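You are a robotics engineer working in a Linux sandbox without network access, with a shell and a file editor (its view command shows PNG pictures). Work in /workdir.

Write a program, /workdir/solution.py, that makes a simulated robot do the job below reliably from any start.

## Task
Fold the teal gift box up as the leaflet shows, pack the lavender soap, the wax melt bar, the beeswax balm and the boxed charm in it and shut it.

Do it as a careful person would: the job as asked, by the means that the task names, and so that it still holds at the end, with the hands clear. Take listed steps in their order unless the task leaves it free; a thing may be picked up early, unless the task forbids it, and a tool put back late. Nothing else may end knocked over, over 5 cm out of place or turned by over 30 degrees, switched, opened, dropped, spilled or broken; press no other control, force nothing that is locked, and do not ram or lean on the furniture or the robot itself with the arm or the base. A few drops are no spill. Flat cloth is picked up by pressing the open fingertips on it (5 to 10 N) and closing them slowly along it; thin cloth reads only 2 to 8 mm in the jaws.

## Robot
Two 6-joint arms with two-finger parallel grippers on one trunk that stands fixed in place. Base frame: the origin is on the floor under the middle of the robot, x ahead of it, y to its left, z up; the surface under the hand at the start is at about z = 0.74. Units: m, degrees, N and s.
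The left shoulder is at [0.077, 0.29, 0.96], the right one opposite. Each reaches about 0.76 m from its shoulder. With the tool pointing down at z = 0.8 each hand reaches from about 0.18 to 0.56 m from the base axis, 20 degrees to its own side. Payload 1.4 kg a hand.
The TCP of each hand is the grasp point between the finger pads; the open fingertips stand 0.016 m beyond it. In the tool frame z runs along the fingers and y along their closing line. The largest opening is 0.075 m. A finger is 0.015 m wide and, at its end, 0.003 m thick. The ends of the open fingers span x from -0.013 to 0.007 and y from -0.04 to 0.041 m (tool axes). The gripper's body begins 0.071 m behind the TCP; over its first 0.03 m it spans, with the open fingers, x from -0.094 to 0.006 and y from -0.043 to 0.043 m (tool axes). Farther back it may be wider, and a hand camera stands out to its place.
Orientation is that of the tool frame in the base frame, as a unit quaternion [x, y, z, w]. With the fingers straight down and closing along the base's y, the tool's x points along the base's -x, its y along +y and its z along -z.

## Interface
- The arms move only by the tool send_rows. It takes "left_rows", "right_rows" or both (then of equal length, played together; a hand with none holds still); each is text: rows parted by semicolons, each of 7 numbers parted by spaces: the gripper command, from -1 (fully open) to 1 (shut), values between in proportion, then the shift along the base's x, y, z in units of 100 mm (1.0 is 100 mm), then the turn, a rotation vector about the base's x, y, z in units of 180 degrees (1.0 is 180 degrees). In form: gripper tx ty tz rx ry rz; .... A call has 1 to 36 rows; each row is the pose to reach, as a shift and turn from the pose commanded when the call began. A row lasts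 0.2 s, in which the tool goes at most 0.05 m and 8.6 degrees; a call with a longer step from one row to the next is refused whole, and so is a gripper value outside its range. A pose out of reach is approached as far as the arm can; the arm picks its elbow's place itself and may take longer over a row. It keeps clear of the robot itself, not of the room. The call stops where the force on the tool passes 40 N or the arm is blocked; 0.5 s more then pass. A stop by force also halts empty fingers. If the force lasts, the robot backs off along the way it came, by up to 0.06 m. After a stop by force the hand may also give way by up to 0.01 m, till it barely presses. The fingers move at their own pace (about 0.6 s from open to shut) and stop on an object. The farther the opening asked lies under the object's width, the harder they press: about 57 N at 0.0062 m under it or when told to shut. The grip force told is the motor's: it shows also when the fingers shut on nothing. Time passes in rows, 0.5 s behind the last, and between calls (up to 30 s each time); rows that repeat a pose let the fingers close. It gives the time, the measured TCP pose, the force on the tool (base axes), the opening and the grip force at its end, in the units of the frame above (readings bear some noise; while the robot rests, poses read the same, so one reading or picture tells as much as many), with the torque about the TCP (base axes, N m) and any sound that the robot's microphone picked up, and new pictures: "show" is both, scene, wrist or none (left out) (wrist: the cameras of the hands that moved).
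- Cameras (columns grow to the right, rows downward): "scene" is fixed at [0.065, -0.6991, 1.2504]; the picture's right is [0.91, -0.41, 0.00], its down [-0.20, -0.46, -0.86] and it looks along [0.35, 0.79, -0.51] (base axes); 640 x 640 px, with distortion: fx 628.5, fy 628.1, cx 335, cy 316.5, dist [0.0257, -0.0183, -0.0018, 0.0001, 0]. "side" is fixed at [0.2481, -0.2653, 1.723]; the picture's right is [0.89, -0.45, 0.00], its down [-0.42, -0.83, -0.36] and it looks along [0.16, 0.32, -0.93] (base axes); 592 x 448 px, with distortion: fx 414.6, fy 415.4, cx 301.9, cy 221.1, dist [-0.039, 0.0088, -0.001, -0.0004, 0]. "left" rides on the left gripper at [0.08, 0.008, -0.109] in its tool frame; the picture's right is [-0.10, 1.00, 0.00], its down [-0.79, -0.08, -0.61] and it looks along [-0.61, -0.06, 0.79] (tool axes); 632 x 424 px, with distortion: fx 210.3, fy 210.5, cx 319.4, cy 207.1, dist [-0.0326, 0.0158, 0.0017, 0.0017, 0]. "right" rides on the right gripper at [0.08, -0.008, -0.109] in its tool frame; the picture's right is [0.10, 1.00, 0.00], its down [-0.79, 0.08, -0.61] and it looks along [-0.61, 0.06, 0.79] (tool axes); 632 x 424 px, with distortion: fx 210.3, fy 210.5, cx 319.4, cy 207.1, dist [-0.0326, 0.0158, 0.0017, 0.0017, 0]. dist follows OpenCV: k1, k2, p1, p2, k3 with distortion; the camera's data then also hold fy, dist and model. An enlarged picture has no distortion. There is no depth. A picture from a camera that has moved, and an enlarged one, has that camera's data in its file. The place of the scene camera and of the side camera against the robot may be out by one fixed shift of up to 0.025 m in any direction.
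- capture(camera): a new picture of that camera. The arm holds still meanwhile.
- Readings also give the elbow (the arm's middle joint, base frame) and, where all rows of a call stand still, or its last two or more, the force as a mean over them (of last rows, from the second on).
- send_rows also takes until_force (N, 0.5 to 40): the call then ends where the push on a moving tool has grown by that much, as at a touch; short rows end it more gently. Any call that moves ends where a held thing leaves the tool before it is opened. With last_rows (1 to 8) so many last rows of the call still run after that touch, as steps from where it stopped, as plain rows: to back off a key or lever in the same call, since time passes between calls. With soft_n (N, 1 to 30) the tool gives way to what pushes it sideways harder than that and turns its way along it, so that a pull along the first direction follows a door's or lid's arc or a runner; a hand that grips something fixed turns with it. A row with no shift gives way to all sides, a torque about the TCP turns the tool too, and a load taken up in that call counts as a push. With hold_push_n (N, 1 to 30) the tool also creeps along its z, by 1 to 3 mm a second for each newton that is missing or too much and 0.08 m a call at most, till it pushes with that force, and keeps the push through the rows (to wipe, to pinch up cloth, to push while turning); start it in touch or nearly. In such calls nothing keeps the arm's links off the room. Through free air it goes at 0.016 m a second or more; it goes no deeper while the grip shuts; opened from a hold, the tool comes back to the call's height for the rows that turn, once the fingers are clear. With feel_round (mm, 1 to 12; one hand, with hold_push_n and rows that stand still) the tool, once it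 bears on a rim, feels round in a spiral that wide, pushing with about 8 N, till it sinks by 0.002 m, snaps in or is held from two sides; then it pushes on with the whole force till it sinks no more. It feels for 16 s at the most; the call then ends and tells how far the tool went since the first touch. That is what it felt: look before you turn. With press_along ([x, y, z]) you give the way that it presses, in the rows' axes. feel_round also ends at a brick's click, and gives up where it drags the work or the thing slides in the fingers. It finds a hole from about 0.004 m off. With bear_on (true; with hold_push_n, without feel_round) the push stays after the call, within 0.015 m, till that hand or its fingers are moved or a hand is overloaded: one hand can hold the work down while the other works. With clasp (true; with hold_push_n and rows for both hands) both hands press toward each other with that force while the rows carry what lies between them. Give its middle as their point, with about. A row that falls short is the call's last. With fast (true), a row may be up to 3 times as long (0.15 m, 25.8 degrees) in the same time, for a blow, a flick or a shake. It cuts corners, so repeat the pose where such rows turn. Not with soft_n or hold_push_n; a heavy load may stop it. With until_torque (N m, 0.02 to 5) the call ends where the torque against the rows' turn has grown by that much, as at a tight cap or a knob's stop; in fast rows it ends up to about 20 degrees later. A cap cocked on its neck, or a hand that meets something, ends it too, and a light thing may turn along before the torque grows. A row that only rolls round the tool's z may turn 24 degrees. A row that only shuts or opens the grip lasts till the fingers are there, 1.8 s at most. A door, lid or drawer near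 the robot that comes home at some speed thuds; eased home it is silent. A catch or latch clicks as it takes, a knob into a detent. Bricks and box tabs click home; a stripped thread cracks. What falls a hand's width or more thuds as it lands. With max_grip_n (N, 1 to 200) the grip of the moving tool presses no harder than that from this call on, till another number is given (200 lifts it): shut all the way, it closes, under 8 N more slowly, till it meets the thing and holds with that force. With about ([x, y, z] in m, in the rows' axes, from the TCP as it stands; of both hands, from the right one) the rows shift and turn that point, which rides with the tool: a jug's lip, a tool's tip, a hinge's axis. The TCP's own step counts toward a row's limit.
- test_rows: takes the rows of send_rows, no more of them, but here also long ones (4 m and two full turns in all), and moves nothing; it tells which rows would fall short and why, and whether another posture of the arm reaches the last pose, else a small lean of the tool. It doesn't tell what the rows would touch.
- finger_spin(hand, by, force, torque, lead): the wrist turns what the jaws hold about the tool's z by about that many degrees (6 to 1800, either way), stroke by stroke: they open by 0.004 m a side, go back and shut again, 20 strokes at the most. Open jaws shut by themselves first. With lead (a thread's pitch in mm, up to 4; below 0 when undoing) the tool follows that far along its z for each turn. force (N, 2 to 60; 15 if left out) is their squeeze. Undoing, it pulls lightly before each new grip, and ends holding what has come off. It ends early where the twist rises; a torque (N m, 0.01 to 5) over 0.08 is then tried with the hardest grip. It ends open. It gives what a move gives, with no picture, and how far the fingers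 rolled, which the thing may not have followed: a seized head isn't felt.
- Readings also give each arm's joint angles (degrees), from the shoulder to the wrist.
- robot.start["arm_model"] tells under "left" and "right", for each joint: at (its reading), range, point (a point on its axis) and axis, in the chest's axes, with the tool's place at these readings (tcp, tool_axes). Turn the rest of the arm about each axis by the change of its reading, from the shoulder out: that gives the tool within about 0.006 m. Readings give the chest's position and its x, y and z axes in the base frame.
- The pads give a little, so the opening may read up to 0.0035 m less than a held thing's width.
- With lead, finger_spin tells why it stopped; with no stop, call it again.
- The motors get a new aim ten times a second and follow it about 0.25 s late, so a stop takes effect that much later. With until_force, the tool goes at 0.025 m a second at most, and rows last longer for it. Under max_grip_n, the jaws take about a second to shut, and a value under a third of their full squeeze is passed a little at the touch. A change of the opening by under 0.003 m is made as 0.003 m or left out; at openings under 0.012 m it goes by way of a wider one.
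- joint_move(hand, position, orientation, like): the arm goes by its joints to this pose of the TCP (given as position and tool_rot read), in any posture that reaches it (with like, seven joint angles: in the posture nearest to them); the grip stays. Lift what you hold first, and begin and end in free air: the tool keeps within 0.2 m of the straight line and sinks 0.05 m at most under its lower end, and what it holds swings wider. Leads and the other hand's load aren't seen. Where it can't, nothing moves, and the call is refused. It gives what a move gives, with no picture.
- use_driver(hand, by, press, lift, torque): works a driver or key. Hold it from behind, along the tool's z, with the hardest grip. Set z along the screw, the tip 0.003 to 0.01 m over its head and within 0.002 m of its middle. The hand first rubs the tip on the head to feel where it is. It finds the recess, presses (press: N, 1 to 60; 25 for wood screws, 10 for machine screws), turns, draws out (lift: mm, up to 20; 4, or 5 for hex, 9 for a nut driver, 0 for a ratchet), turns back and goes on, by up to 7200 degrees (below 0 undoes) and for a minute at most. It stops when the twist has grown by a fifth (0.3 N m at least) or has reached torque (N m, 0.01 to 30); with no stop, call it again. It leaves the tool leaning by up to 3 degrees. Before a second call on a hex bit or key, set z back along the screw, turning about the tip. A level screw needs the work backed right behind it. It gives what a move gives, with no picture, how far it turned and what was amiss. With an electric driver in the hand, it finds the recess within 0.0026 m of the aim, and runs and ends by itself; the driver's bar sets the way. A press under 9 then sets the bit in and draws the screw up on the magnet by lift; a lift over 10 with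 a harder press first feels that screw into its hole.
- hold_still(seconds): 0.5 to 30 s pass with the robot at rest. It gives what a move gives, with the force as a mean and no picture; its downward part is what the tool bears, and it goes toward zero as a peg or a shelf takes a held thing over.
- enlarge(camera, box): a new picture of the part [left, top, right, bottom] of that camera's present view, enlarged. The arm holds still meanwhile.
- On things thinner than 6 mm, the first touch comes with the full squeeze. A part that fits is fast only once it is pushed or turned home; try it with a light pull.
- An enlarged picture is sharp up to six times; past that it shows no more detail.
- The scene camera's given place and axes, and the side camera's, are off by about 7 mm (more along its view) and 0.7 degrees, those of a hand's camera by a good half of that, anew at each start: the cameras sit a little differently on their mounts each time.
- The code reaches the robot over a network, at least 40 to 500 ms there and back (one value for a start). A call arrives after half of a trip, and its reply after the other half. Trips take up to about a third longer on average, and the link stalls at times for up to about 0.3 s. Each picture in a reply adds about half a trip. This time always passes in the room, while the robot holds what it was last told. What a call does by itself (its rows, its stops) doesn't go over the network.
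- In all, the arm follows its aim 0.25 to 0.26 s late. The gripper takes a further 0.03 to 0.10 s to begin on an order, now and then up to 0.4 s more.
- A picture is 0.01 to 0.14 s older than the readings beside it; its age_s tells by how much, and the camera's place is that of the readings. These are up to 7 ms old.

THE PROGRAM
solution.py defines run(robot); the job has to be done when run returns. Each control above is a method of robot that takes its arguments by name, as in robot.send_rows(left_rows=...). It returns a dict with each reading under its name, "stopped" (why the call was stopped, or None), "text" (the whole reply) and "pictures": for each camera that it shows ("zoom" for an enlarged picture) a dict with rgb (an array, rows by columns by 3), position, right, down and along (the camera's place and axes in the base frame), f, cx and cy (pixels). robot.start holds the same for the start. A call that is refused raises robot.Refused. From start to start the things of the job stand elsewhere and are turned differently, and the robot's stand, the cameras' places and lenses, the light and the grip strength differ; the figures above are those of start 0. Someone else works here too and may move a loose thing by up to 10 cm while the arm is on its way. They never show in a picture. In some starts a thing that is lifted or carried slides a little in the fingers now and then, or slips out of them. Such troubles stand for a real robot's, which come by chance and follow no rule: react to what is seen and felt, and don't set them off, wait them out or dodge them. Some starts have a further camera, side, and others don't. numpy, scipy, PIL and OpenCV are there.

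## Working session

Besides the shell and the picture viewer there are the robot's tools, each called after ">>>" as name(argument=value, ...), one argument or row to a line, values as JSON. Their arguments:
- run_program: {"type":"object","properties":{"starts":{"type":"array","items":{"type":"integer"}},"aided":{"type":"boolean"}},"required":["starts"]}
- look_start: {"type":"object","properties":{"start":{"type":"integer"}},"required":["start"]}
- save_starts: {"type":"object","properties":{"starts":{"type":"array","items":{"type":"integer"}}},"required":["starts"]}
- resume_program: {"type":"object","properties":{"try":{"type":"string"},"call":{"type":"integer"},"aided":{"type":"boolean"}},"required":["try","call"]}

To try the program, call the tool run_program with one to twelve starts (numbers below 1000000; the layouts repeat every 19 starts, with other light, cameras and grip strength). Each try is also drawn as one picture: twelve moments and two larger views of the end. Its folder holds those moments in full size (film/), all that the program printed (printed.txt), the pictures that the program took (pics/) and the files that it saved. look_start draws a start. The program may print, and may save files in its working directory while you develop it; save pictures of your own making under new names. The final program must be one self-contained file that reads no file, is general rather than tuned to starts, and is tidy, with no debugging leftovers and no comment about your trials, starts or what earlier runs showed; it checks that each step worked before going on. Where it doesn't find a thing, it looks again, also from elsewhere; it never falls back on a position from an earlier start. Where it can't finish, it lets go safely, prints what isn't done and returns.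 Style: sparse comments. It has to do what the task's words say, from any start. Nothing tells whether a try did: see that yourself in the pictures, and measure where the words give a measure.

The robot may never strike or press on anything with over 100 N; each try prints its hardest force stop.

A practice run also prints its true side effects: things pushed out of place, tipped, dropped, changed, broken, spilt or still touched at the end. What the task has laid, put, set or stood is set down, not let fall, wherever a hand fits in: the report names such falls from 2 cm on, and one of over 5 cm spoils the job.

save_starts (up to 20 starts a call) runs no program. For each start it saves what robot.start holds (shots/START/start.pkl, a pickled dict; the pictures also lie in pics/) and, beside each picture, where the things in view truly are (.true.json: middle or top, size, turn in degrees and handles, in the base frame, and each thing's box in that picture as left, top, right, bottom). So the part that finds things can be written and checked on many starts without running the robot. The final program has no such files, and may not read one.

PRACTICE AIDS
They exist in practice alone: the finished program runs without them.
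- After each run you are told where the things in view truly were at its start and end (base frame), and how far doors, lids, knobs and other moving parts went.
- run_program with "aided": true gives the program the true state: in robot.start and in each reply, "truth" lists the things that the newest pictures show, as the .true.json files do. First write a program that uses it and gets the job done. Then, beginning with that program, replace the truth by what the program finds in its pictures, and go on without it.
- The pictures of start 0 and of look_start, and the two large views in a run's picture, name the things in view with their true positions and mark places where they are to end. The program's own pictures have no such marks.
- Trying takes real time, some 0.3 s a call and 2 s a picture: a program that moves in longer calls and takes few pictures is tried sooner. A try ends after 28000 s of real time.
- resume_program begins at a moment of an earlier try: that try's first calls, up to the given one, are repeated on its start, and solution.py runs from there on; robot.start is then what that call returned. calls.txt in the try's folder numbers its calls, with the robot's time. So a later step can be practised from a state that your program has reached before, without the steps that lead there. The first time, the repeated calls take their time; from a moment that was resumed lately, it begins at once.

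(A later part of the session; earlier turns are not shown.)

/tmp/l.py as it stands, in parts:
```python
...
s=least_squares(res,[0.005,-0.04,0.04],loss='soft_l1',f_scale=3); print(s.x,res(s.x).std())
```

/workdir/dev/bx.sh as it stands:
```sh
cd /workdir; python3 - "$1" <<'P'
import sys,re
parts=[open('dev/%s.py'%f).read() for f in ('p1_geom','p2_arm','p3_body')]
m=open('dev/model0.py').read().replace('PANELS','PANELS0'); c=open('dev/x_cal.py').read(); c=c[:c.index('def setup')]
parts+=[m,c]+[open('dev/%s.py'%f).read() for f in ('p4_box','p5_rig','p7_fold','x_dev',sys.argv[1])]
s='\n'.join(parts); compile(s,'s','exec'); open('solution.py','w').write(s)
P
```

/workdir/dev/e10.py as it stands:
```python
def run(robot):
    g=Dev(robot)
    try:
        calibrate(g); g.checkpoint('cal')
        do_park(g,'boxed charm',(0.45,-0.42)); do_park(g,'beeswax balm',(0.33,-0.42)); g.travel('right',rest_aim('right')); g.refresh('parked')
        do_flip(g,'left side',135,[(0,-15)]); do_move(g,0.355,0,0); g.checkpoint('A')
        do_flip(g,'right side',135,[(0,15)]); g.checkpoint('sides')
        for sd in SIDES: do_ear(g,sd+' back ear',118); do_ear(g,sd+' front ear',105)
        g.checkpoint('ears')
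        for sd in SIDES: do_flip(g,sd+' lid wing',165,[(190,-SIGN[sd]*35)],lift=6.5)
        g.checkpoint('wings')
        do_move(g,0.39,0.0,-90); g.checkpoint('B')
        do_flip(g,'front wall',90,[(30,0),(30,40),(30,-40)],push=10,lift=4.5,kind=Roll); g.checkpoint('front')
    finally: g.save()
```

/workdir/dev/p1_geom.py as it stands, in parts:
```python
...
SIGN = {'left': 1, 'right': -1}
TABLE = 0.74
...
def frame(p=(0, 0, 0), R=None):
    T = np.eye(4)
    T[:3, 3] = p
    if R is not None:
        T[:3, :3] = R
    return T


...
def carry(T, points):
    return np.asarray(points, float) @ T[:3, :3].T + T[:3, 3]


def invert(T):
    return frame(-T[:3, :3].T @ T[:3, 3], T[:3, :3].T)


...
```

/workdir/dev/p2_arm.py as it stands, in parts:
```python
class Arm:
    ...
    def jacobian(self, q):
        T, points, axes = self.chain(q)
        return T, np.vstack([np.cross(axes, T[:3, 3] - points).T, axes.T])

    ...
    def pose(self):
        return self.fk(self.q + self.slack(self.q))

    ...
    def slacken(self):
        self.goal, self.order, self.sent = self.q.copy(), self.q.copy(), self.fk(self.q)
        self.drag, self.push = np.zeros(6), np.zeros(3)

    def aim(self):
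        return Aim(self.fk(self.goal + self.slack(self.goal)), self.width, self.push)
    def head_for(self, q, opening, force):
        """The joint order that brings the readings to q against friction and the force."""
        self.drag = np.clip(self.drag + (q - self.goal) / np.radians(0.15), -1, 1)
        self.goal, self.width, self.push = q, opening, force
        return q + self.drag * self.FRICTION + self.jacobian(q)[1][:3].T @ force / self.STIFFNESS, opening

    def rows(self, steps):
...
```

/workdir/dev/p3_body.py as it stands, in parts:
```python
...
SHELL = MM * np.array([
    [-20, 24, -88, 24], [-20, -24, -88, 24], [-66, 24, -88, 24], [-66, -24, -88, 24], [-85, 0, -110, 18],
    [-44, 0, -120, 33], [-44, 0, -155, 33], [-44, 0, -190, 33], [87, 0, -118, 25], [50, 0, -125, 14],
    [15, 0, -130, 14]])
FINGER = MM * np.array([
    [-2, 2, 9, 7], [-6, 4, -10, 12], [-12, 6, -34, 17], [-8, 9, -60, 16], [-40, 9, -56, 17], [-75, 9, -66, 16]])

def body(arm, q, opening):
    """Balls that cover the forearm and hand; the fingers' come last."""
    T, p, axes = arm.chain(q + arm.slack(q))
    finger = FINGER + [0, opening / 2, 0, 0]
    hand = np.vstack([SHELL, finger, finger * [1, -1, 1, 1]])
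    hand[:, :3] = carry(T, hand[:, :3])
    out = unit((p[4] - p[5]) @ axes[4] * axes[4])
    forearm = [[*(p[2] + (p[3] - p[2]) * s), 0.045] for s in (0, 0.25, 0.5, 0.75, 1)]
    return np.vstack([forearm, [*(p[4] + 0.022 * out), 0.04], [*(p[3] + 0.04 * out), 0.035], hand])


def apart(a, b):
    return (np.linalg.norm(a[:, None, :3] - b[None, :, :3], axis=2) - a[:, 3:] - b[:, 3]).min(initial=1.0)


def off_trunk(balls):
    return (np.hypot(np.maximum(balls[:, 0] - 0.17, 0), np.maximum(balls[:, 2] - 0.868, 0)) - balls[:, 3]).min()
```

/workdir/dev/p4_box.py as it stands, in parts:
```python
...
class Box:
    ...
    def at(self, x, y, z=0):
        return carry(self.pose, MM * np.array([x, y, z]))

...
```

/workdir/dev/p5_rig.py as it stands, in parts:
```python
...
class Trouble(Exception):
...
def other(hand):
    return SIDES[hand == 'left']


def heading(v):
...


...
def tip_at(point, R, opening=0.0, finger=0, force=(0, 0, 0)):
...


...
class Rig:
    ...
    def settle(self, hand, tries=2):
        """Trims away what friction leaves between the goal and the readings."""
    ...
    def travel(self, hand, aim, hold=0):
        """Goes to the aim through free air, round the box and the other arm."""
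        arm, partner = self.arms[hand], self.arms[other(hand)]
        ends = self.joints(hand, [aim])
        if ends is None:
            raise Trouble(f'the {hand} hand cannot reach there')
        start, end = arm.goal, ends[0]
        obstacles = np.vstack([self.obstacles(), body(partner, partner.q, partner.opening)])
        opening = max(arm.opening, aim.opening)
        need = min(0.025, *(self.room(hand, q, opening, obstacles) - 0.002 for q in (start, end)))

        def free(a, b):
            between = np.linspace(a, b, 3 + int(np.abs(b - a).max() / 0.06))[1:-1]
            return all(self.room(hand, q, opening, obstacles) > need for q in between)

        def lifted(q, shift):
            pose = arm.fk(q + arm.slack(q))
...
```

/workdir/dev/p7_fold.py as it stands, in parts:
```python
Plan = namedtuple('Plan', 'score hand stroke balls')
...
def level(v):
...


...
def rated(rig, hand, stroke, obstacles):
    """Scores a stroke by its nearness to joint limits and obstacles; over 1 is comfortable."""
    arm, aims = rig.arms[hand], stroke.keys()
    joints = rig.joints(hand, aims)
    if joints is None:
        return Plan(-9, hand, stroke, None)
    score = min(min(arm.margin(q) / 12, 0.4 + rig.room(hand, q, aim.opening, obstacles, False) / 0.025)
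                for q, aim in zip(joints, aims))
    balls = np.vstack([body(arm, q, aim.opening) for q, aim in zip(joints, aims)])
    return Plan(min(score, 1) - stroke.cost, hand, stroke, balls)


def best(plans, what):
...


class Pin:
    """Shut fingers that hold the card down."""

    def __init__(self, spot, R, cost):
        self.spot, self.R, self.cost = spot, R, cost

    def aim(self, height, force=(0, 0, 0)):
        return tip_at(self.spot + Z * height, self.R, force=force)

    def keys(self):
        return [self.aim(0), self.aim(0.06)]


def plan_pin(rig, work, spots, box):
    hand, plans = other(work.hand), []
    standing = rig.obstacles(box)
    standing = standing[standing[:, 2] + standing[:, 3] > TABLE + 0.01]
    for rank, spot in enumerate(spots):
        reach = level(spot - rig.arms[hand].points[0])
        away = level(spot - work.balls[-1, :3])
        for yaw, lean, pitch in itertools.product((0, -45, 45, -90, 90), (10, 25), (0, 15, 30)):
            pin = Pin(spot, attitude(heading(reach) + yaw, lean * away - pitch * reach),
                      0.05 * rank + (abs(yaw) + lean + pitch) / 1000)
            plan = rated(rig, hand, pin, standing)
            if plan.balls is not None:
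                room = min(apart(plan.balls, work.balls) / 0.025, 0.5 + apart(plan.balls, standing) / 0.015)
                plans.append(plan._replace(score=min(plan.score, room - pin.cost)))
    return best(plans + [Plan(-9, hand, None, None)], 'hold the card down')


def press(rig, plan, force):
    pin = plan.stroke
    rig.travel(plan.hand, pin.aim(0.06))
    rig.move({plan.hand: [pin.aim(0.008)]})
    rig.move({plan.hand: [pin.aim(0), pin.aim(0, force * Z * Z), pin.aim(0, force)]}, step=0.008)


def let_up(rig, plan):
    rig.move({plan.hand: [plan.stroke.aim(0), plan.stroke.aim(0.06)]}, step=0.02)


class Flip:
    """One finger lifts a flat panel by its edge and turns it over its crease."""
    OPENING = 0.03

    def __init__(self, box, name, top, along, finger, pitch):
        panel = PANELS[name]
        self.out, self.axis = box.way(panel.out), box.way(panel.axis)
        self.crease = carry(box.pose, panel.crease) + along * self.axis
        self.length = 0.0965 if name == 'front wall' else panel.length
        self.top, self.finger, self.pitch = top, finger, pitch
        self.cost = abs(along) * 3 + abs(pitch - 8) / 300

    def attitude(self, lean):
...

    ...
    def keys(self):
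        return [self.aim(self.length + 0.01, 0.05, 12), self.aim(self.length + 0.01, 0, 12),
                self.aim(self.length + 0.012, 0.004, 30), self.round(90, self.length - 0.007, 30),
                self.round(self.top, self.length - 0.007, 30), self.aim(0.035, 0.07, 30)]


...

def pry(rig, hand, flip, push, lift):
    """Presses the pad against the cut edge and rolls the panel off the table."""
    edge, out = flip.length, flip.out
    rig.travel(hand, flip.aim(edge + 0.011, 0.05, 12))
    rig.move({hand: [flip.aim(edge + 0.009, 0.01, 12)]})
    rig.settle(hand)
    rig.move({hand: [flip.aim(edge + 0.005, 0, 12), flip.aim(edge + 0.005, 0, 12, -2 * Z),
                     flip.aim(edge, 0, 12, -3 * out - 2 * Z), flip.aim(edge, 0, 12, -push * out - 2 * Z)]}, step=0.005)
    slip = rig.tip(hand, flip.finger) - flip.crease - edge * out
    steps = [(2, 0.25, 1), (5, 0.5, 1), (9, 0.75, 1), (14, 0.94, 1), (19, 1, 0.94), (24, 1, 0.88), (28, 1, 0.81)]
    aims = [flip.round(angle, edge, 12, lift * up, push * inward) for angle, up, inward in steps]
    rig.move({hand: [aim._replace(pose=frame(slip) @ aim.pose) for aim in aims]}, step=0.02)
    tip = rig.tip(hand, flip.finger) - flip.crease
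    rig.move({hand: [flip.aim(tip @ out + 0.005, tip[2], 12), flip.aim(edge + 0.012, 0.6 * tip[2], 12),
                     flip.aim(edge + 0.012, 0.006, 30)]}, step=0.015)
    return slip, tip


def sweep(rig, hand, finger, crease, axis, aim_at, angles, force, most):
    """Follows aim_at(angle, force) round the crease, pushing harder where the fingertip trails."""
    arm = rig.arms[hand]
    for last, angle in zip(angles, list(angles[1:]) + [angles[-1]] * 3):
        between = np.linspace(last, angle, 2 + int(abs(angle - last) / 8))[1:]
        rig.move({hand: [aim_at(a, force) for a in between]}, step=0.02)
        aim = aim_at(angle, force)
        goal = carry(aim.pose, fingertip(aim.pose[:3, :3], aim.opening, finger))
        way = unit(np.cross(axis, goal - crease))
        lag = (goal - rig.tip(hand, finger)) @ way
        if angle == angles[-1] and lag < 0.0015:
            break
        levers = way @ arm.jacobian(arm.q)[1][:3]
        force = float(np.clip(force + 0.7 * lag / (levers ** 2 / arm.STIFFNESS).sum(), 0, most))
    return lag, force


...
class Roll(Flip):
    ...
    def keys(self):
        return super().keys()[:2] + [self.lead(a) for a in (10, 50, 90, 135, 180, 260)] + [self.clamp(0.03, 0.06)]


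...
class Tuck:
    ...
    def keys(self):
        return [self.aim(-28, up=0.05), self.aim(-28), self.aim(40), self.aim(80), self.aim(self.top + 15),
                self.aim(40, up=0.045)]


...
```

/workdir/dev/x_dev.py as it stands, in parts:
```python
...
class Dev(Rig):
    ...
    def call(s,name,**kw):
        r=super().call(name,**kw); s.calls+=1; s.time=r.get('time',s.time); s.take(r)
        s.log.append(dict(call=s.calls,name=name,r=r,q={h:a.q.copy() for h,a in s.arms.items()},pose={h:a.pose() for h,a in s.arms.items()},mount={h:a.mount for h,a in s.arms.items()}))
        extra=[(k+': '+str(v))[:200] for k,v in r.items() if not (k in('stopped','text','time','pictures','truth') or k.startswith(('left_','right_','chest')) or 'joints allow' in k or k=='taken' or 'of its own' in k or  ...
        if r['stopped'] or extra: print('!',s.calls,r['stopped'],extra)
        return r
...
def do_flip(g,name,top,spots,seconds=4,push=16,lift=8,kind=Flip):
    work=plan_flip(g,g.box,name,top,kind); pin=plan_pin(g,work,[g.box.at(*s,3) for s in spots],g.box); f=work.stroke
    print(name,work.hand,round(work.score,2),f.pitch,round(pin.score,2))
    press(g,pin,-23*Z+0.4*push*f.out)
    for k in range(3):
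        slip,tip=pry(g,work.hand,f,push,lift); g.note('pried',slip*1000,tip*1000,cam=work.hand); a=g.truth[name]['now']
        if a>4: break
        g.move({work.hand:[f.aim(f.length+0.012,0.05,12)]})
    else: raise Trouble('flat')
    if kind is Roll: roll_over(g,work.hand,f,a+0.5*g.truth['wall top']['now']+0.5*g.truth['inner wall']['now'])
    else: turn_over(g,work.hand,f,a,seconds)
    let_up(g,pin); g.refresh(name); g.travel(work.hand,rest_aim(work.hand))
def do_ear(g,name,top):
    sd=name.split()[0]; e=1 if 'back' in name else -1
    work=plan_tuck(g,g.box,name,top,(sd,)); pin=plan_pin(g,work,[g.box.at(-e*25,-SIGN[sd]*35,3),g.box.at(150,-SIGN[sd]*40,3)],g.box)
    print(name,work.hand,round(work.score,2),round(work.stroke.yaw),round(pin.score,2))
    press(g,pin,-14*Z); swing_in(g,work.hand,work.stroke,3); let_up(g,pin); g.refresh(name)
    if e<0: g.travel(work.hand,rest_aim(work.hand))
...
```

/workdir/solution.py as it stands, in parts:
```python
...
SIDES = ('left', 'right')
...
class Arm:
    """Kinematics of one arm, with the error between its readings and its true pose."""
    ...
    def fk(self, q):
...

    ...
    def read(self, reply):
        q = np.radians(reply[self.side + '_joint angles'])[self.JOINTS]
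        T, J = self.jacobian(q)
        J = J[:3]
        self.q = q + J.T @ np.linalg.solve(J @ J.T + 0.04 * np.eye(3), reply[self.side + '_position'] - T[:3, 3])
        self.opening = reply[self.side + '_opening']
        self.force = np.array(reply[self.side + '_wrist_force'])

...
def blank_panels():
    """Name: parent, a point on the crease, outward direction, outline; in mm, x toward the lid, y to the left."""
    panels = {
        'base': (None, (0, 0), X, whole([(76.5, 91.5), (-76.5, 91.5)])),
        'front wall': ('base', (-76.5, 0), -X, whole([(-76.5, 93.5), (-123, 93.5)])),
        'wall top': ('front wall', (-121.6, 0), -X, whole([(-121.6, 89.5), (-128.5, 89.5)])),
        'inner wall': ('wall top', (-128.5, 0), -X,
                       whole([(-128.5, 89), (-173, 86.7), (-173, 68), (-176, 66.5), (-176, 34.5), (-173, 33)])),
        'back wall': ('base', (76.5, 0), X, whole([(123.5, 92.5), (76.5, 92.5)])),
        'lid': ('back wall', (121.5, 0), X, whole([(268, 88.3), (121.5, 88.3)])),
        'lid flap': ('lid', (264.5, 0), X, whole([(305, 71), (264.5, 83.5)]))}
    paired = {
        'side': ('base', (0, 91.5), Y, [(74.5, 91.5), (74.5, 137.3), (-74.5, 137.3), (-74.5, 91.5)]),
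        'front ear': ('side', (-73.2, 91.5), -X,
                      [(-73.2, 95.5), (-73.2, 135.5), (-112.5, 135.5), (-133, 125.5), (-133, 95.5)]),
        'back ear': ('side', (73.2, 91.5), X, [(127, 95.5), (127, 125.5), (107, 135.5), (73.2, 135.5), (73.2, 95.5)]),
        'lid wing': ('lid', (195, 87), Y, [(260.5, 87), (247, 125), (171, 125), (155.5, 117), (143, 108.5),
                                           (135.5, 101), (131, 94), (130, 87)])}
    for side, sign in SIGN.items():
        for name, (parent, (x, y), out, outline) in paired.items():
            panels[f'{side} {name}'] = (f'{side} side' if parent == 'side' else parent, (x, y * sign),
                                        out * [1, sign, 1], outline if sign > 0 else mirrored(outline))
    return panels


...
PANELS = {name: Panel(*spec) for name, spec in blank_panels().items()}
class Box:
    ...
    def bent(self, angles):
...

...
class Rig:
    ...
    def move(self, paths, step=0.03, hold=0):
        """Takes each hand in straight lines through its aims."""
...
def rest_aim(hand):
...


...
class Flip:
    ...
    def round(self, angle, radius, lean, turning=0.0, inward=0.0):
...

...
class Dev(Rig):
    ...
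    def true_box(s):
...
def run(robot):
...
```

```bash
cd /workdir; cat > dev/fake.py <<'E'
# kinematic stand-in for the robot: checks that a program runs through
import pickle,sys,json,glob,os
import numpy as np
os.chdir('/tmp')
exec(compile(open('/workdir/solution.py').read(),'/workdir/solution.py','exec'))
k=sys.argv[1]; st=pickle.load(open(f'/workdir/shots/{k}/start.pkl','rb')); T={}
for f in glob.glob(f'/workdir/shots/{k}/pics/*.true.json'):
    d=json.load(open(f)); d=d if isinstance(d,list) else d['things']
    for t in d: T[t['name']]=t
st['truth']=list(T.values())
class Fake:
    start=st; t=0
    def reply(s):
        r=dict(stopped=None,time=round(s.t,1),text='')
        for h,a in RIG.arms.items():
            q=np.zeros(7); q[Arm.JOINTS]=np.degrees(a.goal); r.update({h+'_joint angles':q,h+'_position':a.fk(a.goal)[:3,3],h+'_opening':a.width,h+'_wrist_force':[0,0,0]})
        return r
    def send_rows(s,**kw):
        for k,v in kw.items():
            if k.endswith('_rows'):
                a=np.array([r.split() for r in v.split(';')],float); d=np.diff(np.vstack([np.zeros(7),a]),axis=0); assert len(a)<=36 and np.linalg.norm(d[:,1:4],axis=1).max()<0.5
        s.t+=0.2*len(a)+0.7; return s.reply()
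    def hold_still(s,seconds): s.t+=seconds; return s.reply()
    def capture(s,camera): return dict(stopped=None)
_i=Dev.__init__
def init(s,r):
    global RIG; RIG=s; _i(s,r)
Dev.__init__=init
def calibrate(g): g.box=g.true_box(); g.move({h:[rest_aim(h)] for h in SIDES})
def note(s,*w,cam=None):
    for n in PANELS: s.truth[n]={'now':17}
Dev.note=note
def refresh(s,w):
    if w in PANELS: s.box=s.box.bent({w:78 if 'side' in w else 90} if w!='front wall' else {w:90,'wall top':90,'inner wall':90})
Dev.refresh=refresh
run(Fake())
E
time python3 dev/fake.py 6
```

```text
checkpoint cal call 1 t 1.9Traceback (most recent call last):
  File "/workdir/dev/fake.py", line 36, in <module>
    run(Fake())
    ~~~^^^^^^^^
  File "/workdir/solution.py", line 1000, in run
    do_park(g,'boxed charm',(0.45,-0.42)); do_park(g,'beeswax balm',(0.33,-0.42)); g.travel('right',rest_aim('right')); g.refresh('parked')
    ~~~~~~~^^^^^^^^^^^^^^^^^^^^^^^^^^^^^^
  File "/workdir/solution.py", line 988, in do_park
    t=g.truth[name]; h='left' if to[1]>0 else 'right'; p=np.array([*t['centre'][:2],TABLE+0.02]); g.clutter.pop(name)
                                                                                                  ~~~~~~~~~~~~~^^^^^^
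KeyError: 'boxed charm'

real	0m0.400s
user	0m0.541s
sys	0m0.048s
```

```bash
cd /workdir; sed -i 's/g.clutter.pop(name)/g.clutter.pop(name,0)/' dev/x_dev.py; sh dev/bx.sh e10; time python3 dev/fake.py 6
```

```text
checkpoint cal call 1 t 1.9
boxed charm 0
beeswax balm 0
left side left 1.0 8 0.96
haul left left side 1.0
checkpoint A call 37 t 72.8
right side right 1.0 8 0.97
checkpoint sides call 52 t 106.6
left back ear left 0.92 75 0.93
left front ear left 0.6 60 0.99
right back ear right 0.92 -75 0.91
right front ear right 0.6 -60 0.99
checkpoint ears call 94 t 208.2
left lid wing left 1.0 8 0.97
right lid wing right 1.0 8 0.97
checkpoint wings call 124 t 281.4
haul right right side 0.58
haul left right side 1.0
checkpoint B call 140 t 315.2
front wall left 1.0 8 0.92
checkpoint front call 159 t 350.5
real	0m11.903s
user	0m11.637s
sys	0m0.464s
```

>>> run_program(
  starts=[6,11],
  aided=true,
)

```text
start 6: the program crashed; ended at 151 s after 86 calls; force stops 1, the hardest at 40 N; side effects: gw box is still touched; picture: runs/026_start6/film.png
truly, at the start (base frame, m): teal gift box middle [0.386, -0.015, 0.741], turned -100.0 degrees; lavender soap middle [0.34, 0.211, 0.749], turned -44.0 degrees; teal gift box inside top [0.388, -0.015, 0.743], turned -100.0 degrees; wax melt bar middle [0.445, 0.23, 0.748], turned -3.0 degrees; beeswax balm middle [0.358, -0.214, 0.749], turned -13.0 degrees; boxed charm middle [0.567, -0.224, 0.748], turned -34.0 degrees; teal gift box right front ear middle [0.267, -0.11, 0.741], turned to -0.0 degrees (shut 90.0, open 0.0); teal gift box left front ear middle [0.305, 0.115, 0.741], turned to -0.0 degrees (shut 90.0, open 0.0); teal gift box right side middle [0.367, -0.127, 0.741], turned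 to 0.0 degrees (shut 90.0, open 0.0); teal gift box left side middle [0.406, 0.098, 0.741], turned to 0.0 degrees (shut 90.0, open 0.0); teal gift box front wall middle [0.288, 0.002, 0.741], turned to -0.0 degrees (shut 90.0, open 0.0); teal gift box wall top middle [0.263, 0.006, 0.741], turned to -0.0 degrees (shut 90.0, open 0.0); teal gift box inner wall middle [0.238, 0.011, 0.741], turned to -0.0 degrees (shut 90.0, open 0.0); teal gift box right back ear middle [0.464, -0.144, 0.741], turned to 0.0 degrees (shut 90.0, open 0.0); teal gift box left back ear middle [0.503, 0.081, 0.741], turned to 0.0 degrees (shut 90.0, open 0.0); teal gift box back wall middle [0.484, -0.032, 0.741], turned to -0.0 degrees (shut 90.0, open 0.0)
truly, at the end (base frame, m): teal gift box middle [0.359, 0.0, 0.741], turned -90.0 degrees; lavender soap middle [0.34, 0.211, 0.749], turned -44.0 degrees; teal gift box inside top [0.36, 0.0, 0.743], turned -90.0 degrees; wax melt bar middle [0.445, 0.23, 0.748], turned -3.0 degrees; beeswax balm middle [0.328, -0.428, 0.749], turned -14.0 degrees; boxed charm middle [0.444, -0.427, 0.748], turned -35.0 degrees; teal gift box right side middle [0.359, -0.115, 0.742], turned to 1.4 degrees (shut 90.0, open 0.0); teal gift box left side middle [0.359, 0.095, 0.764], turned to 80.5 degrees (shut 90.0, open 0.0); teal gift box right back ear middle [0.457, -0.114, 0.742], turned to 0.8 degrees (shut 90.0, open 0.0); teal gift box back wall middle [0.458, -0.001, 0.742], turned to 0.0 degrees (shut 90.0, open 0.0); teal gift box front wall middle [0.259, 0.0, 0.742], turned to 0.0 degrees (shut 90.0, open 0.0); teal gift box right front ear middle [0.257, -0.114, 0.742], turned to 0.0 degrees (shut 90.0, open 0.0); teal gift box left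 back ear middle [0.458, 0.095, 0.764], turned to -0.6 degrees (shut 90.0, open 0.0); teal gift box wall top middle [0.234, 0.0, 0.742], turned to -0.0 degrees (shut 90.0, open 0.0); teal gift box left front ear middle [0.257, 0.095, 0.764], turned to -0.6 degrees (shut 90.0, open 0.0); teal gift box inner wall middle [0.208, 0.0, 0.742], turned to -0.0 degrees (shut 90.0, open 0.0)
truly, parts that move: teal gift box right front ear turns from 90 (shut) to 0 (open) degrees: -0 at the start, -0 to -0 on the way, 0 at the end; teal gift box left front ear turns from 90 (shut) to 0 (open) degrees: -0 at the start, -12.2 to -0 on the way, -0.6 at the end; teal gift box right side turns from 90 (shut) to 0 (open) degrees: 0 at the start, 0 to 11.5 on the way, 1.4 at the end; teal gift box left side turns from 90 (shut) to 0 (open) degrees: 0 at the start, 0 to 140.3 on the way, 80.5 at the end; teal gift box front wall turns from 90 (shut) to 0 (open) degrees: -0 at the start, -0 to -0 on the way, 0 at the end; teal gift box wall top turns from 90 (shut) to 0 (open) degrees: -0 at the start, -0 to -0 on the way, -0 at the end; teal gift box inner wall turns from 90 (shut) to 0 (open) degrees: -0 at the start, -0 to -0 on the way, -0 at the end; teal gift box right back ear turns from 90 (shut) to 0 (open) degrees: 0 at the start, 0 to 0.8 on the way, 0.8 at the end
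8 0.96
43 pried [ 0.16 -1.04  2.02] [ 7.18 38.25 25.16] [0.389, -0.008, 0.741] -100.0 0 lse=16
49 top (np.float64(0.0040507146543540045), 9.278260164917494) [0.39, -0.008, 0.741] -100.0 0 lfer=-12 lse=140 lber=-12
52 left side [0.39, -0.008, 0.742] -100.0 0 lse=81
haul left left side 1.0
58 grip 0.0023 [0.39, -0.006, 0.742] -100.0 0 lse=80
62 moved [0.359, 0.001, 0.742] -90.0 0 lse=80
checkpoint A call 63 t 113.7
right side right 1.0 8 0.97
! 72 None ['right hand out of reach, approached as far as the arm can: row 4 (row 4: the arm would meet the other arm; short by 0.006 m and 1.0 degrees)']
74 pried [0.77 5.91 1.21] [  1.6  -37.86  10.55] [0.359, 0.0, 0.741] -90.0 0 lse=80
! 81 None ['right hand out of reach, approached as far as the arm can: row 3 (row 3: the arm would meet the other arm; short by 0.006 m and 1.0 degrees)']
83 pried [5.98 6.   1.33] [  6.48 -38.63   2.39] [0.359, 0.0, 0.741] -90.0 0 lse=80
! 86 stopped in row 2 (right hand): the force on the tool passed its limit at 40 N (the readings are from after the stop); the commanded pose is now the measured one ['stops so far: 1, the hardest at 40 N', 'stopped in row 2 (right hand): the force on the tool passed its limit at 40 N (the readings are from after the stop); the commanded pose is now the measured one']
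Traceback (most recent call last):
  File "solution.py", line 1002, in run
    do_flip(g,'right side',135,[(0,15)]); g.checkpoint('sides')
    ~~~~~~~^^^^^^^^^^^^^^^^^^^^^^^^^^^^^
  File "solution.py", line 969, in do_flip
    slip,tip=pry(g,work.hand,f,push,lift); g.note('pried',slip*1000,tip*1000,cam=work.hand); a=g.truth[name]['now']
             ~~~^^^^^^^^^^^^^^^^^^^^^^^^^
  File "solution.py", line 713, in pry
    rig.move({hand: [flip.aim(edge + 0.009, 0.01, 12)]})
    ~~~~~~~~^^^^^^^^^^^^^^^^^^^^^^^^^^^^^^^^^^^^^^^^^^^^
  File "solution.py", line 499, in move
    self.send({hand: rows + rows[-1:] * hold for hand, rows in steps.items()})
    ~~~~~~~~~^^^^^^^^^^^^^^^^^^^^^^^^^^^^^^^^^^^^^^^^^^^^^^^^^^^^^^^^^^^^^^^^^
  File "solution.py", line 478, in send
    raise Trouble(reply['stopped'])
<run_path>.Trouble: stopped in row 2 (right hand): the force on the tool passed its limit at 40 N (the readings are from after the stop); the commanded pose is now the measured one

start 11: the program crashed; ended at 130 s after 76 calls; force stops 1, the hardest at 40 N; side effects: gw box is still touched; picture: runs/026_start11/film.png
truly, at the start (base frame, m): teal gift box middle [0.321, -0.014, 0.741], turned -98.0 degrees; lavender soap middle [0.537, 0.291, 0.749], turned 97.0 degrees; teal gift box inside top [0.323, -0.014, 0.743], turned -98.0 degrees; wax melt bar middle [0.45, 0.259, 0.748], turned 10.0 degrees; beeswax balm middle [0.235, -0.243, 0.749], turned 24.0 degrees; boxed charm middle [0.4, -0.397, 0.748], turned -47.0 degrees; teal gift box right side middle [0.305, -0.127, 0.741], turned to 0.0 degrees (shut 90.0, open 0.0); teal gift box left side middle [0.337, 0.099, 0.741], turned to 0.0 degrees (shut 90.0, open 0.0); teal gift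 box left front ear middle [0.236, 0.113, 0.741], turned to -0.0 degrees (shut 90.0, open 0.0); teal gift box right back ear middle [0.403, -0.141, 0.741], turned to 0.0 degrees (shut 90.0, open 0.0); teal gift box right front ear middle [0.204, -0.113, 0.741], turned to -0.0 degrees (shut 90.0, open 0.0); teal gift box left back ear middle [0.435, 0.085, 0.741], turned to 0.0 degrees (shut 90.0, open 0.0); teal gift box front wall middle [0.223, 0.0, 0.741], turned to -0.0 degrees (shut 90.0, open 0.0); teal gift box wall top middle [0.197, 0.004, 0.741], turned to -0.0 degrees (shut 90.0, open 0.0); teal gift box back wall middle [0.419, -0.028, 0.741], turned to -0.0 degrees (shut 90.0, open 0.0); teal gift box inner wall middle [0.172, 0.007, 0.741], turned to -0.0 degrees (shut 90.0, open 0.0)
truly, at the end (base frame, m): teal gift box middle [0.352, -0.004, 0.741], turned -91.0 degrees; lavender soap middle [0.537, 0.291, 0.749], turned 97.0 degrees; teal gift box inside top [0.354, -0.004, 0.743], turned -91.0 degrees; wax melt bar middle [0.45, 0.259, 0.748], turned 10.0 degrees; beeswax balm middle [0.332, -0.416, 0.749], turned 24.0 degrees; boxed charm middle [0.451, -0.421, 0.748], turned -47.0 degrees; teal gift box right side middle [0.349, -0.118, 0.741], turned to -0.0 degrees (shut 90.0, open 0.0); teal gift box left side middle [0.354, 0.092, 0.764], turned to 78.9 degrees (shut 90.0, open 0.0); teal gift box back wall middle [0.451, -0.006, 0.742], turned to 0.0 degrees (shut 90.0, open 0.0); teal gift box front wall middle [0.253, -0.001, 0.742], turned to 0.0 degrees (shut 90.0, open 0.0); teal gift box right back ear middle [0.448, -0.12, 0.742], turned to 0.1 degrees (shut 90.0, open 0.0); teal gift box right front ear middle [0.247, -0.115,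 0.742], turned to 0.1 degrees (shut 90.0, open 0.0); teal gift box left back ear middle [0.453, 0.09, 0.763], turned to -0.7 degrees (shut 90.0, open 0.0); teal gift box left front ear middle [0.253, 0.095, 0.764], turned to -0.7 degrees (shut 90.0, open 0.0); teal gift box wall top middle [0.227, -0.001, 0.742], turned to -0.0 degrees (shut 90.0, open 0.0); teal gift box inner wall middle [0.201, 0.0, 0.742], turned to -0.0 degrees (shut 90.0, open 0.0)
truly, parts that move: teal gift box right side turns from 90 (shut) to 0 (open) degrees: 0 at the start, 0 to 0 on the way, -0 at the end; teal gift box left side turns from 90 (shut) to 0 (open) degrees: 0 at the start, 0 to 137.3 on the way, 78.9 at the end; teal gift box left front ear turns from 90 (shut) to 0 (open) degrees: -0 at the start, -5.8 to -0 on the way, -0.7 at the end; teal gift box right back ear turns from 90 (shut) to 0 (open) degrees: 0 at the start, 0 to 0.1 on the way, 0.1 at the end; teal gift box right front ear turns from 90 (shut) to 0 (open) degrees: -0 at the start, -0 to 0.1 on the way, 0.1 at the end; teal gift box left back ear turns from 90 (shut) to 0 (open) degrees: 0 at the start, -5.8 to 0 on the way, -0.7 at the end; teal gift box front wall turns from 90 (shut) to 0 (open) degrees: -0 at the start, -0 to -0 on the way, 0 at the end; teal gift box wall top turns from 90 (shut) to 0 (open) degrees: -0 at the start, -0 to -0 on the way, -0 at the end

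beeswax balm 0.0464
32 parked [0.321, -0.014, 0.741] -98.0 0 
left side left 1.0 8 0.96
! 35 None ["right hand out of reach, approached as far as the arm can: row 7 (row 7: the arm would meet the robot's body; short by 0.019 m and 4.0 degrees)"]
43 pried [-1.1  -3.86 -0.09] [ 4.69 34.35 23.59] [0.322, -0.013, 0.741] -98.0 0 lse=12
48 top (np.float64(0.001418177331094827), 5.640759634853662) [0.322, -0.013, 0.741] -98.0 0 lse=137 lfer=-5 lber=-5
51 left side [0.322, -0.014, 0.742] -98.0 0 lse=79
haul left left side 1.0
57 grip 0.0023 [0.321, -0.015, 0.742] -99.0 0 lse=79
61 moved [0.352, 0.001, 0.742] -91.0 0 lse=79
checkpoint A call 62 t 106.4
right side right 1.0 8 0.97
! 71 None ['right hand out of reach, approached as far as the arm can: row 3 (row 3: the arm would meet the other arm; short by 0.028 m and 1.0 degrees)']
73 pried [14.6  50.04 14.31] [25.63 35.47 33.32] [0.352, -0.004, 0.741] -91.0 0 lse=78
! 76 stopped in row 2 (right hand): the force on the tool passed its limit at 40 N (the readings are from after the stop); the commanded pose is now the measured one ['stops so far: 1, the hardest at 40 N', 'stopped in row 2 (right hand): the force on the tool passed its limit at 40 N (the readings are from after the stop); the commanded pose is now the measured one']
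Traceback (most recent call last):
  File "solution.py", line 1002, in run
    do_flip(g,'right side',135,[(0,15)]); g.checkpoint('sides')
    ~~~~~~~^^^^^^^^^^^^^^^^^^^^^^^^^^^^^
  File "solution.py", line 969, in do_flip
    slip,tip=pry(g,work.hand,f,push,lift); g.note('pried',slip*1000,tip*1000,cam=work.hand); a=g.truth[name]['now']
             ~~~^^^^^^^^^^^^^^^^^^^^^^^^^
  File "solution.py", line 713, in pry
    rig.move({hand: [flip.aim(edge + 0.009, 0.01, 12)]})
    ~~~~~~~~^^^^^^^^^^^^^^^^^^^^^^^^^^^^^^^^^^^^^^^^^^^^
  File "solution.py", line 499, in move
    self.send({hand: rows + rows[-1:] * hold for hand, rows in steps.items()})
    ~~~~~~~~~^^^^^^^^^^^^^^^^^^^^^^^^^^^^^^^^^^^^^^^^^^^^^^^^^^^^^^^^^^^^^^^^^
  File "solution.py", line 478, in send
    raise Trouble(reply['stopped'])
<run_path>.Trouble: stopped in row 2 (right hand): the force on the tool passed its limit at 40 N (the readings are from after the stop); the commanded pose is now the measured one
```

```bash
cd /workdir; python3 - <<'E'
p='/workdir/dev/p2_arm.py'; s=open(p).read()
s=s.replace("""        return q + self.drag * self.FRICTION + self.jacobian(q)[1][:3].T @ force / self.STIFFNESS, opening
""","""        return self.pushing(q, force) + self.drag * self.FRICTION, opening

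    def pushing(self, q, force):
        return q + self.jacobian(q)[1][:3].T @ force / self.STIFFNESS
""").replace("""        self.drag, self.push = np.zeros(6), np.zeros(3)
""","""        self.drag, self.push = np.zeros(6), np.zeros(3)
        self.adrift = False
""")
open(p,'w').write(s)
p='/workdir/dev/p5_rig.py'; s=open(p).read()
s=s.replace("""                raise Trouble(reply['stopped'])
""","""                raise Trouble(reply['stopped'])
            for hand in rows:
                self.arms[hand].adrift |= f'{hand} hand out of reach' in reply['text']

    def resync(self, hand):
        \"\"\"Rows are relative, so after one that fell short the command is set afresh.\"\"\"
        arm = self.arms[hand]
        like = np.insert(np.degrees(arm.order), 2, 0.0)
        self.call('joint_move', hand=hand, position=arm.sent[:3, 3].tolist(),
                  orientation=Rotation.from_matrix(arm.sent[:3, :3]).as_quat().tolist(), like=like.tolist())
        arm.adrift = False
""").replace("""        start, end = arm.goal, ends[0]
        obstacles = np.vstack([self.obstacles(), body(partner, partner.q, partner.opening)])
""","""        if arm.adrift:
            self.resync(hand)
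        start, end = arm.goal, ends[0]
        obstacles = np.vstack([self.obstacles()] + [body(partner, q, partner.opening) for q in (partner.q, partner.order)])
""")
open(p,'w').write(s)
p='/workdir/dev/p7_fold.py'; s=open(p).read()
s=s.replace("""    balls = np.vstack([body(arm, q, aim.opening) for q, aim in zip(joints, aims)])
    return Plan(min(score, 1) - stroke.cost, hand, stroke, balls)
""","""    # The robot keeps its commands, not just its arms, clear of itself; a push is commanded well past the touch.
    balls = np.vstack([body(arm, arm.pushing(q, aim.force), aim.opening) for q, aim in zip(joints, aims)
                       if aim.force.any()] + [body(arm, q, aim.opening) for q, aim in zip(joints, aims)])
    return Plan(min(score, 0.4 + off_trunk(balls) / 0.025, 1) - stroke.cost, hand, stroke, balls)
""")
a=s.index("class Pin:"); b=s.index("class Flip:")
s=s[:a]+'''class Pin:
    """Shut fingers that hold the card down and take up a share of the other hand's push."""

    def __init__(self, spot, R, weight, against, cost):
        self.spot, self.R, self.weight, self.against, self.cost = spot, R, weight, against, cost

    def aim(self, height):
        return tip_at(self.spot + Z * height, self.R)

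    def bracing(self, force):
        return tip_at(self.spot, self.R, force=-self.weight * Z - 0.4 * force * [1, 1, 0])

    def keys(self):
        return [self.aim(0), self.aim(0.06), self.bracing(0 * Z), self.bracing(self.against)]


def plan_pin(rig, work, spots, weight, box):
    hand, plans = other(work.hand), []
    standing = rig.obstacles(box)
    standing = standing[standing[:, 2] + standing[:, 3] > TABLE + 0.01]
    against = max((aim.force for aim in work.stroke.keys()), key=np.linalg.norm)
    for rank, spot in enumerate(spots):
        reach = level(spot - rig.arms[hand].points[0])
        away = level(spot - work.balls[-1, :3])
        for yaw, lean, pitch in itertools.product((0, -45, 45, -90, 90), (10, 25, 35), (-10, 0, 15, 30)):
            pin = Pin(spot, attitude(heading(reach) + yaw, lean * away - pitch * reach), weight, against,
                      0.05 * rank + (abs(yaw) + 2 * lean + abs(pitch)) / 1000)
            plan = rated(rig, hand, pin, standing)
            if plan.score > 0:
                real = plan.balls[-4 * BALLS:]
                room = min(apart(plan.balls, work.balls) / 0.03, 0.5 + apart(real, standing) / 0.015)
                plans.append(plan._replace(score=min(plan.score, room - pin.cost)))
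    return best(plans + [Plan(-9, hand, None, None)], 'hold the card down')


def press(rig, plan):
    pin = plan.stroke
    rig.travel(plan.hand, pin.aim(0.06))
    rig.move({plan.hand: [pin.aim(0.008)]})
    rig.move({plan.hand: [pin.aim(0), pin.bracing(0 * Z)]}, step=0.008)


def let_up(rig, plan):
    rig.move({plan.hand: [plan.stroke.aim(0), plan.stroke.aim(0.06)]}, step=0.02)


'''+s[b:]
s=s.replace("""        self.top, self.finger, self.pitch = top, finger, pitch
""","""        self.top, self.finger, self.pitch = top, finger, pitch
        self.push, self.lift = (10, 4.5) if name == 'front wall' else (16, 8)
""")
s=s.replace("""        return [self.aim(self.length + 0.01, 0.05, 12), self.aim(self.length + 0.01, 0, 12),
                self.aim(self.length + 0.012, 0.004, 30), self.round(90, self.length - 0.007, 30),
                self.round(self.top, self.length - 0.007, 30), self.aim(0.035, 0.07, 30)]
""","""        return [self.aim(self.length + 0.01, 0.05, 12), self.round(0, self.length, 12, 0, self.push),
                self.round(28, self.length, 12, self.lift, 0.8 * self.push), self.aim(self.length + 0.012, 0.004, 30),
                self.round(90, self.length - 0.007, 30, 6), self.round(self.top, self.length - 0.007, 30, 8),
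                self.aim(0.035, 0.07, 30)]
""").replace("super().keys()[:2]","super().keys()[:3]")
a=s.index("def pry("); b=s.index("def sweep(")
s=s[:a]+'''def pry(rig, hand, flip, pin):
    """Presses the pad against the cut edge and rolls the panel off the table."""
    def braced(aims, step):
        rig.move({hand: aims, other(hand): [pin.bracing(aim.force) for aim in aims]}, step)

    edge, out = flip.length, flip.out
    rig.travel(hand, flip.aim(edge + 0.011, 0.05, 12))
    rig.move({hand: [flip.aim(edge + 0.009, 0.01, 12)]})
    rig.settle(hand)
    braced([flip.aim(edge + 0.005, 0, 12), flip.aim(edge + 0.005, 0, 12, -2 * Z),
            flip.aim(edge, 0, 12, -3 * out - 2 * Z), flip.aim(edge, 0, 12, -flip.push * out - 2 * Z)], 0.005)
    slip = rig.tip(hand, flip.finger) - flip.crease - edge * out
    steps = [(2, 0.25, 1), (5, 0.5, 1), (9, 0.75, 1), (14, 0.94, 1), (19, 1, 0.94), (24, 1, 0.88), (28, 1, 0.81)]
    aims = [flip.round(angle, edge, 12, flip.lift * up, flip.push * inward) for angle, up, inward in steps]
    braced([aim._replace(pose=frame(slip) @ aim.pose) for aim in aims], 0.02)
    tip = rig.tip(hand, flip.finger) - flip.crease
    braced([flip.aim(tip @ out + 0.005, tip[2], 12), flip.aim(edge + 0.012, 0.6 * tip[2], 12),
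            flip.aim(edge + 0.012, 0.006, 30)], 0.015)
    return slip, tip


'''+s[b:]
s=s.replace("self.aim(40), self.aim(80), self.aim(self.top + 15),","self.aim(40, 2.5), self.aim(80, 2.5), self.aim(self.top + 15, 3),")
open(p,'w').write(s)
p='/workdir/dev/p3_body.py'; s=open(p).read()
s=s.replace("\n\n\ndef body","\nBALLS = 7 + len(SHELL) + 2 * len(FINGER)\n\n\ndef body"); open(p,'w').write(s)
p='/workdir/dev/x_dev.py'; s=open(p).read()
s=s.replace("for s in spots],g.box); f=work.stroke","for s in spots],25,g.box); f=work.stroke").replace("press(g,pin,-23*Z+0.4*push*f.out)","press(g,pin)").replace("pry(g,work.hand,f,push,lift)","pry(g,work.hand,f,pin.stroke)").replace("g.box.at(150,-SIGN[sd]*40,3)],g.box)","g.box.at(150,-SIGN[sd]*40,3)],14,g.box)").replace("press(g,pin,-14*Z)","press(g,pin)").replace("pose={h:a.pose()","order={h:a.order.copy() for h,a in s.arms.items()},pose={h:a.pose()")
s=s.replace("print(name,work.hand,round(work.score,2),f.pitch,round(pin.score,2))","print(name,work.hand,round(work.score,2),f.pitch,'pin',round(pin.score,2),round(apart(pin.balls,work.balls)*1000),carry(invert(g.box.pose),pin.stroke.spot)*1000,pin.stroke.R[:,2])")
s=s.replace("    g.move({h:[rest_aim(h)] for h in SIDES})\n    for h in SIDES:\n        sg","    g.move({h:[rest_aim(h)] for h in SIDES}); print(g.arms['left'].q,g.time); g.resync('left'); print(g.arms['left'].q,g.time)\n    for h in SIDES:\n        sg")
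open(p,'w').write(s)
p='/workdir/dev/e10.py'; s=open(p).read()
s=s.replace("[(0,-15)]","[(0,-15),(0,-35)]").replace("[(0,15)]","[(0,15),(0,35)]").replace("[(190,-SIGN[sd]*35)]","[(190,-SIGN[sd]*35),(190,-SIGN[sd]*55)]")
open(p,'w').write(s)
E
sh dev/bx.sh e10; time python3 dev/fake.py 6
```

```text
checkpoint cal call 1 t 1.9
boxed charm 0
beeswax balm 0
left side left 1.0 8 pin 0.92 30 [  0. -15.   3.] [ 0.29  0.3  -0.91]
haul left left side 1.0
checkpoint A call 37 t 72.2
right side right 1.0 8 pin 0.91 34 [ 0. 15.  3.] [ 0.14 -0.4  -0.91]
checkpoint sides call 52 t 106.0
left back ear left 0.92 75 0.91
left front ear left 0.6 60 0.98
right back ear right 0.92 -75 0.89
right front ear right 0.6 -60 0.98
checkpoint ears call 94 t 208.0
left lid wing left 1.0 8 pin 0.89 39 [190. -55.   3.] [ 0.36  0.49 -0.79]
right lid wing right 1.0 8 pin 0.67 36 [190.  55.   3.] [ 0.48 -0.37 -0.79]
checkpoint wings call 124 t 283.4
haul right right side 0.58
haul left right side 1.0
checkpoint B call 140 t 319.0
front wall left 1.0 8 pin 0.6 32 [30. 40.  3.] [ 0.44  0.44 -0.78]
checkpoint front call 159 t 354.9
real	0m18.443s
user	0m17.995s
sys	0m0.583s
```

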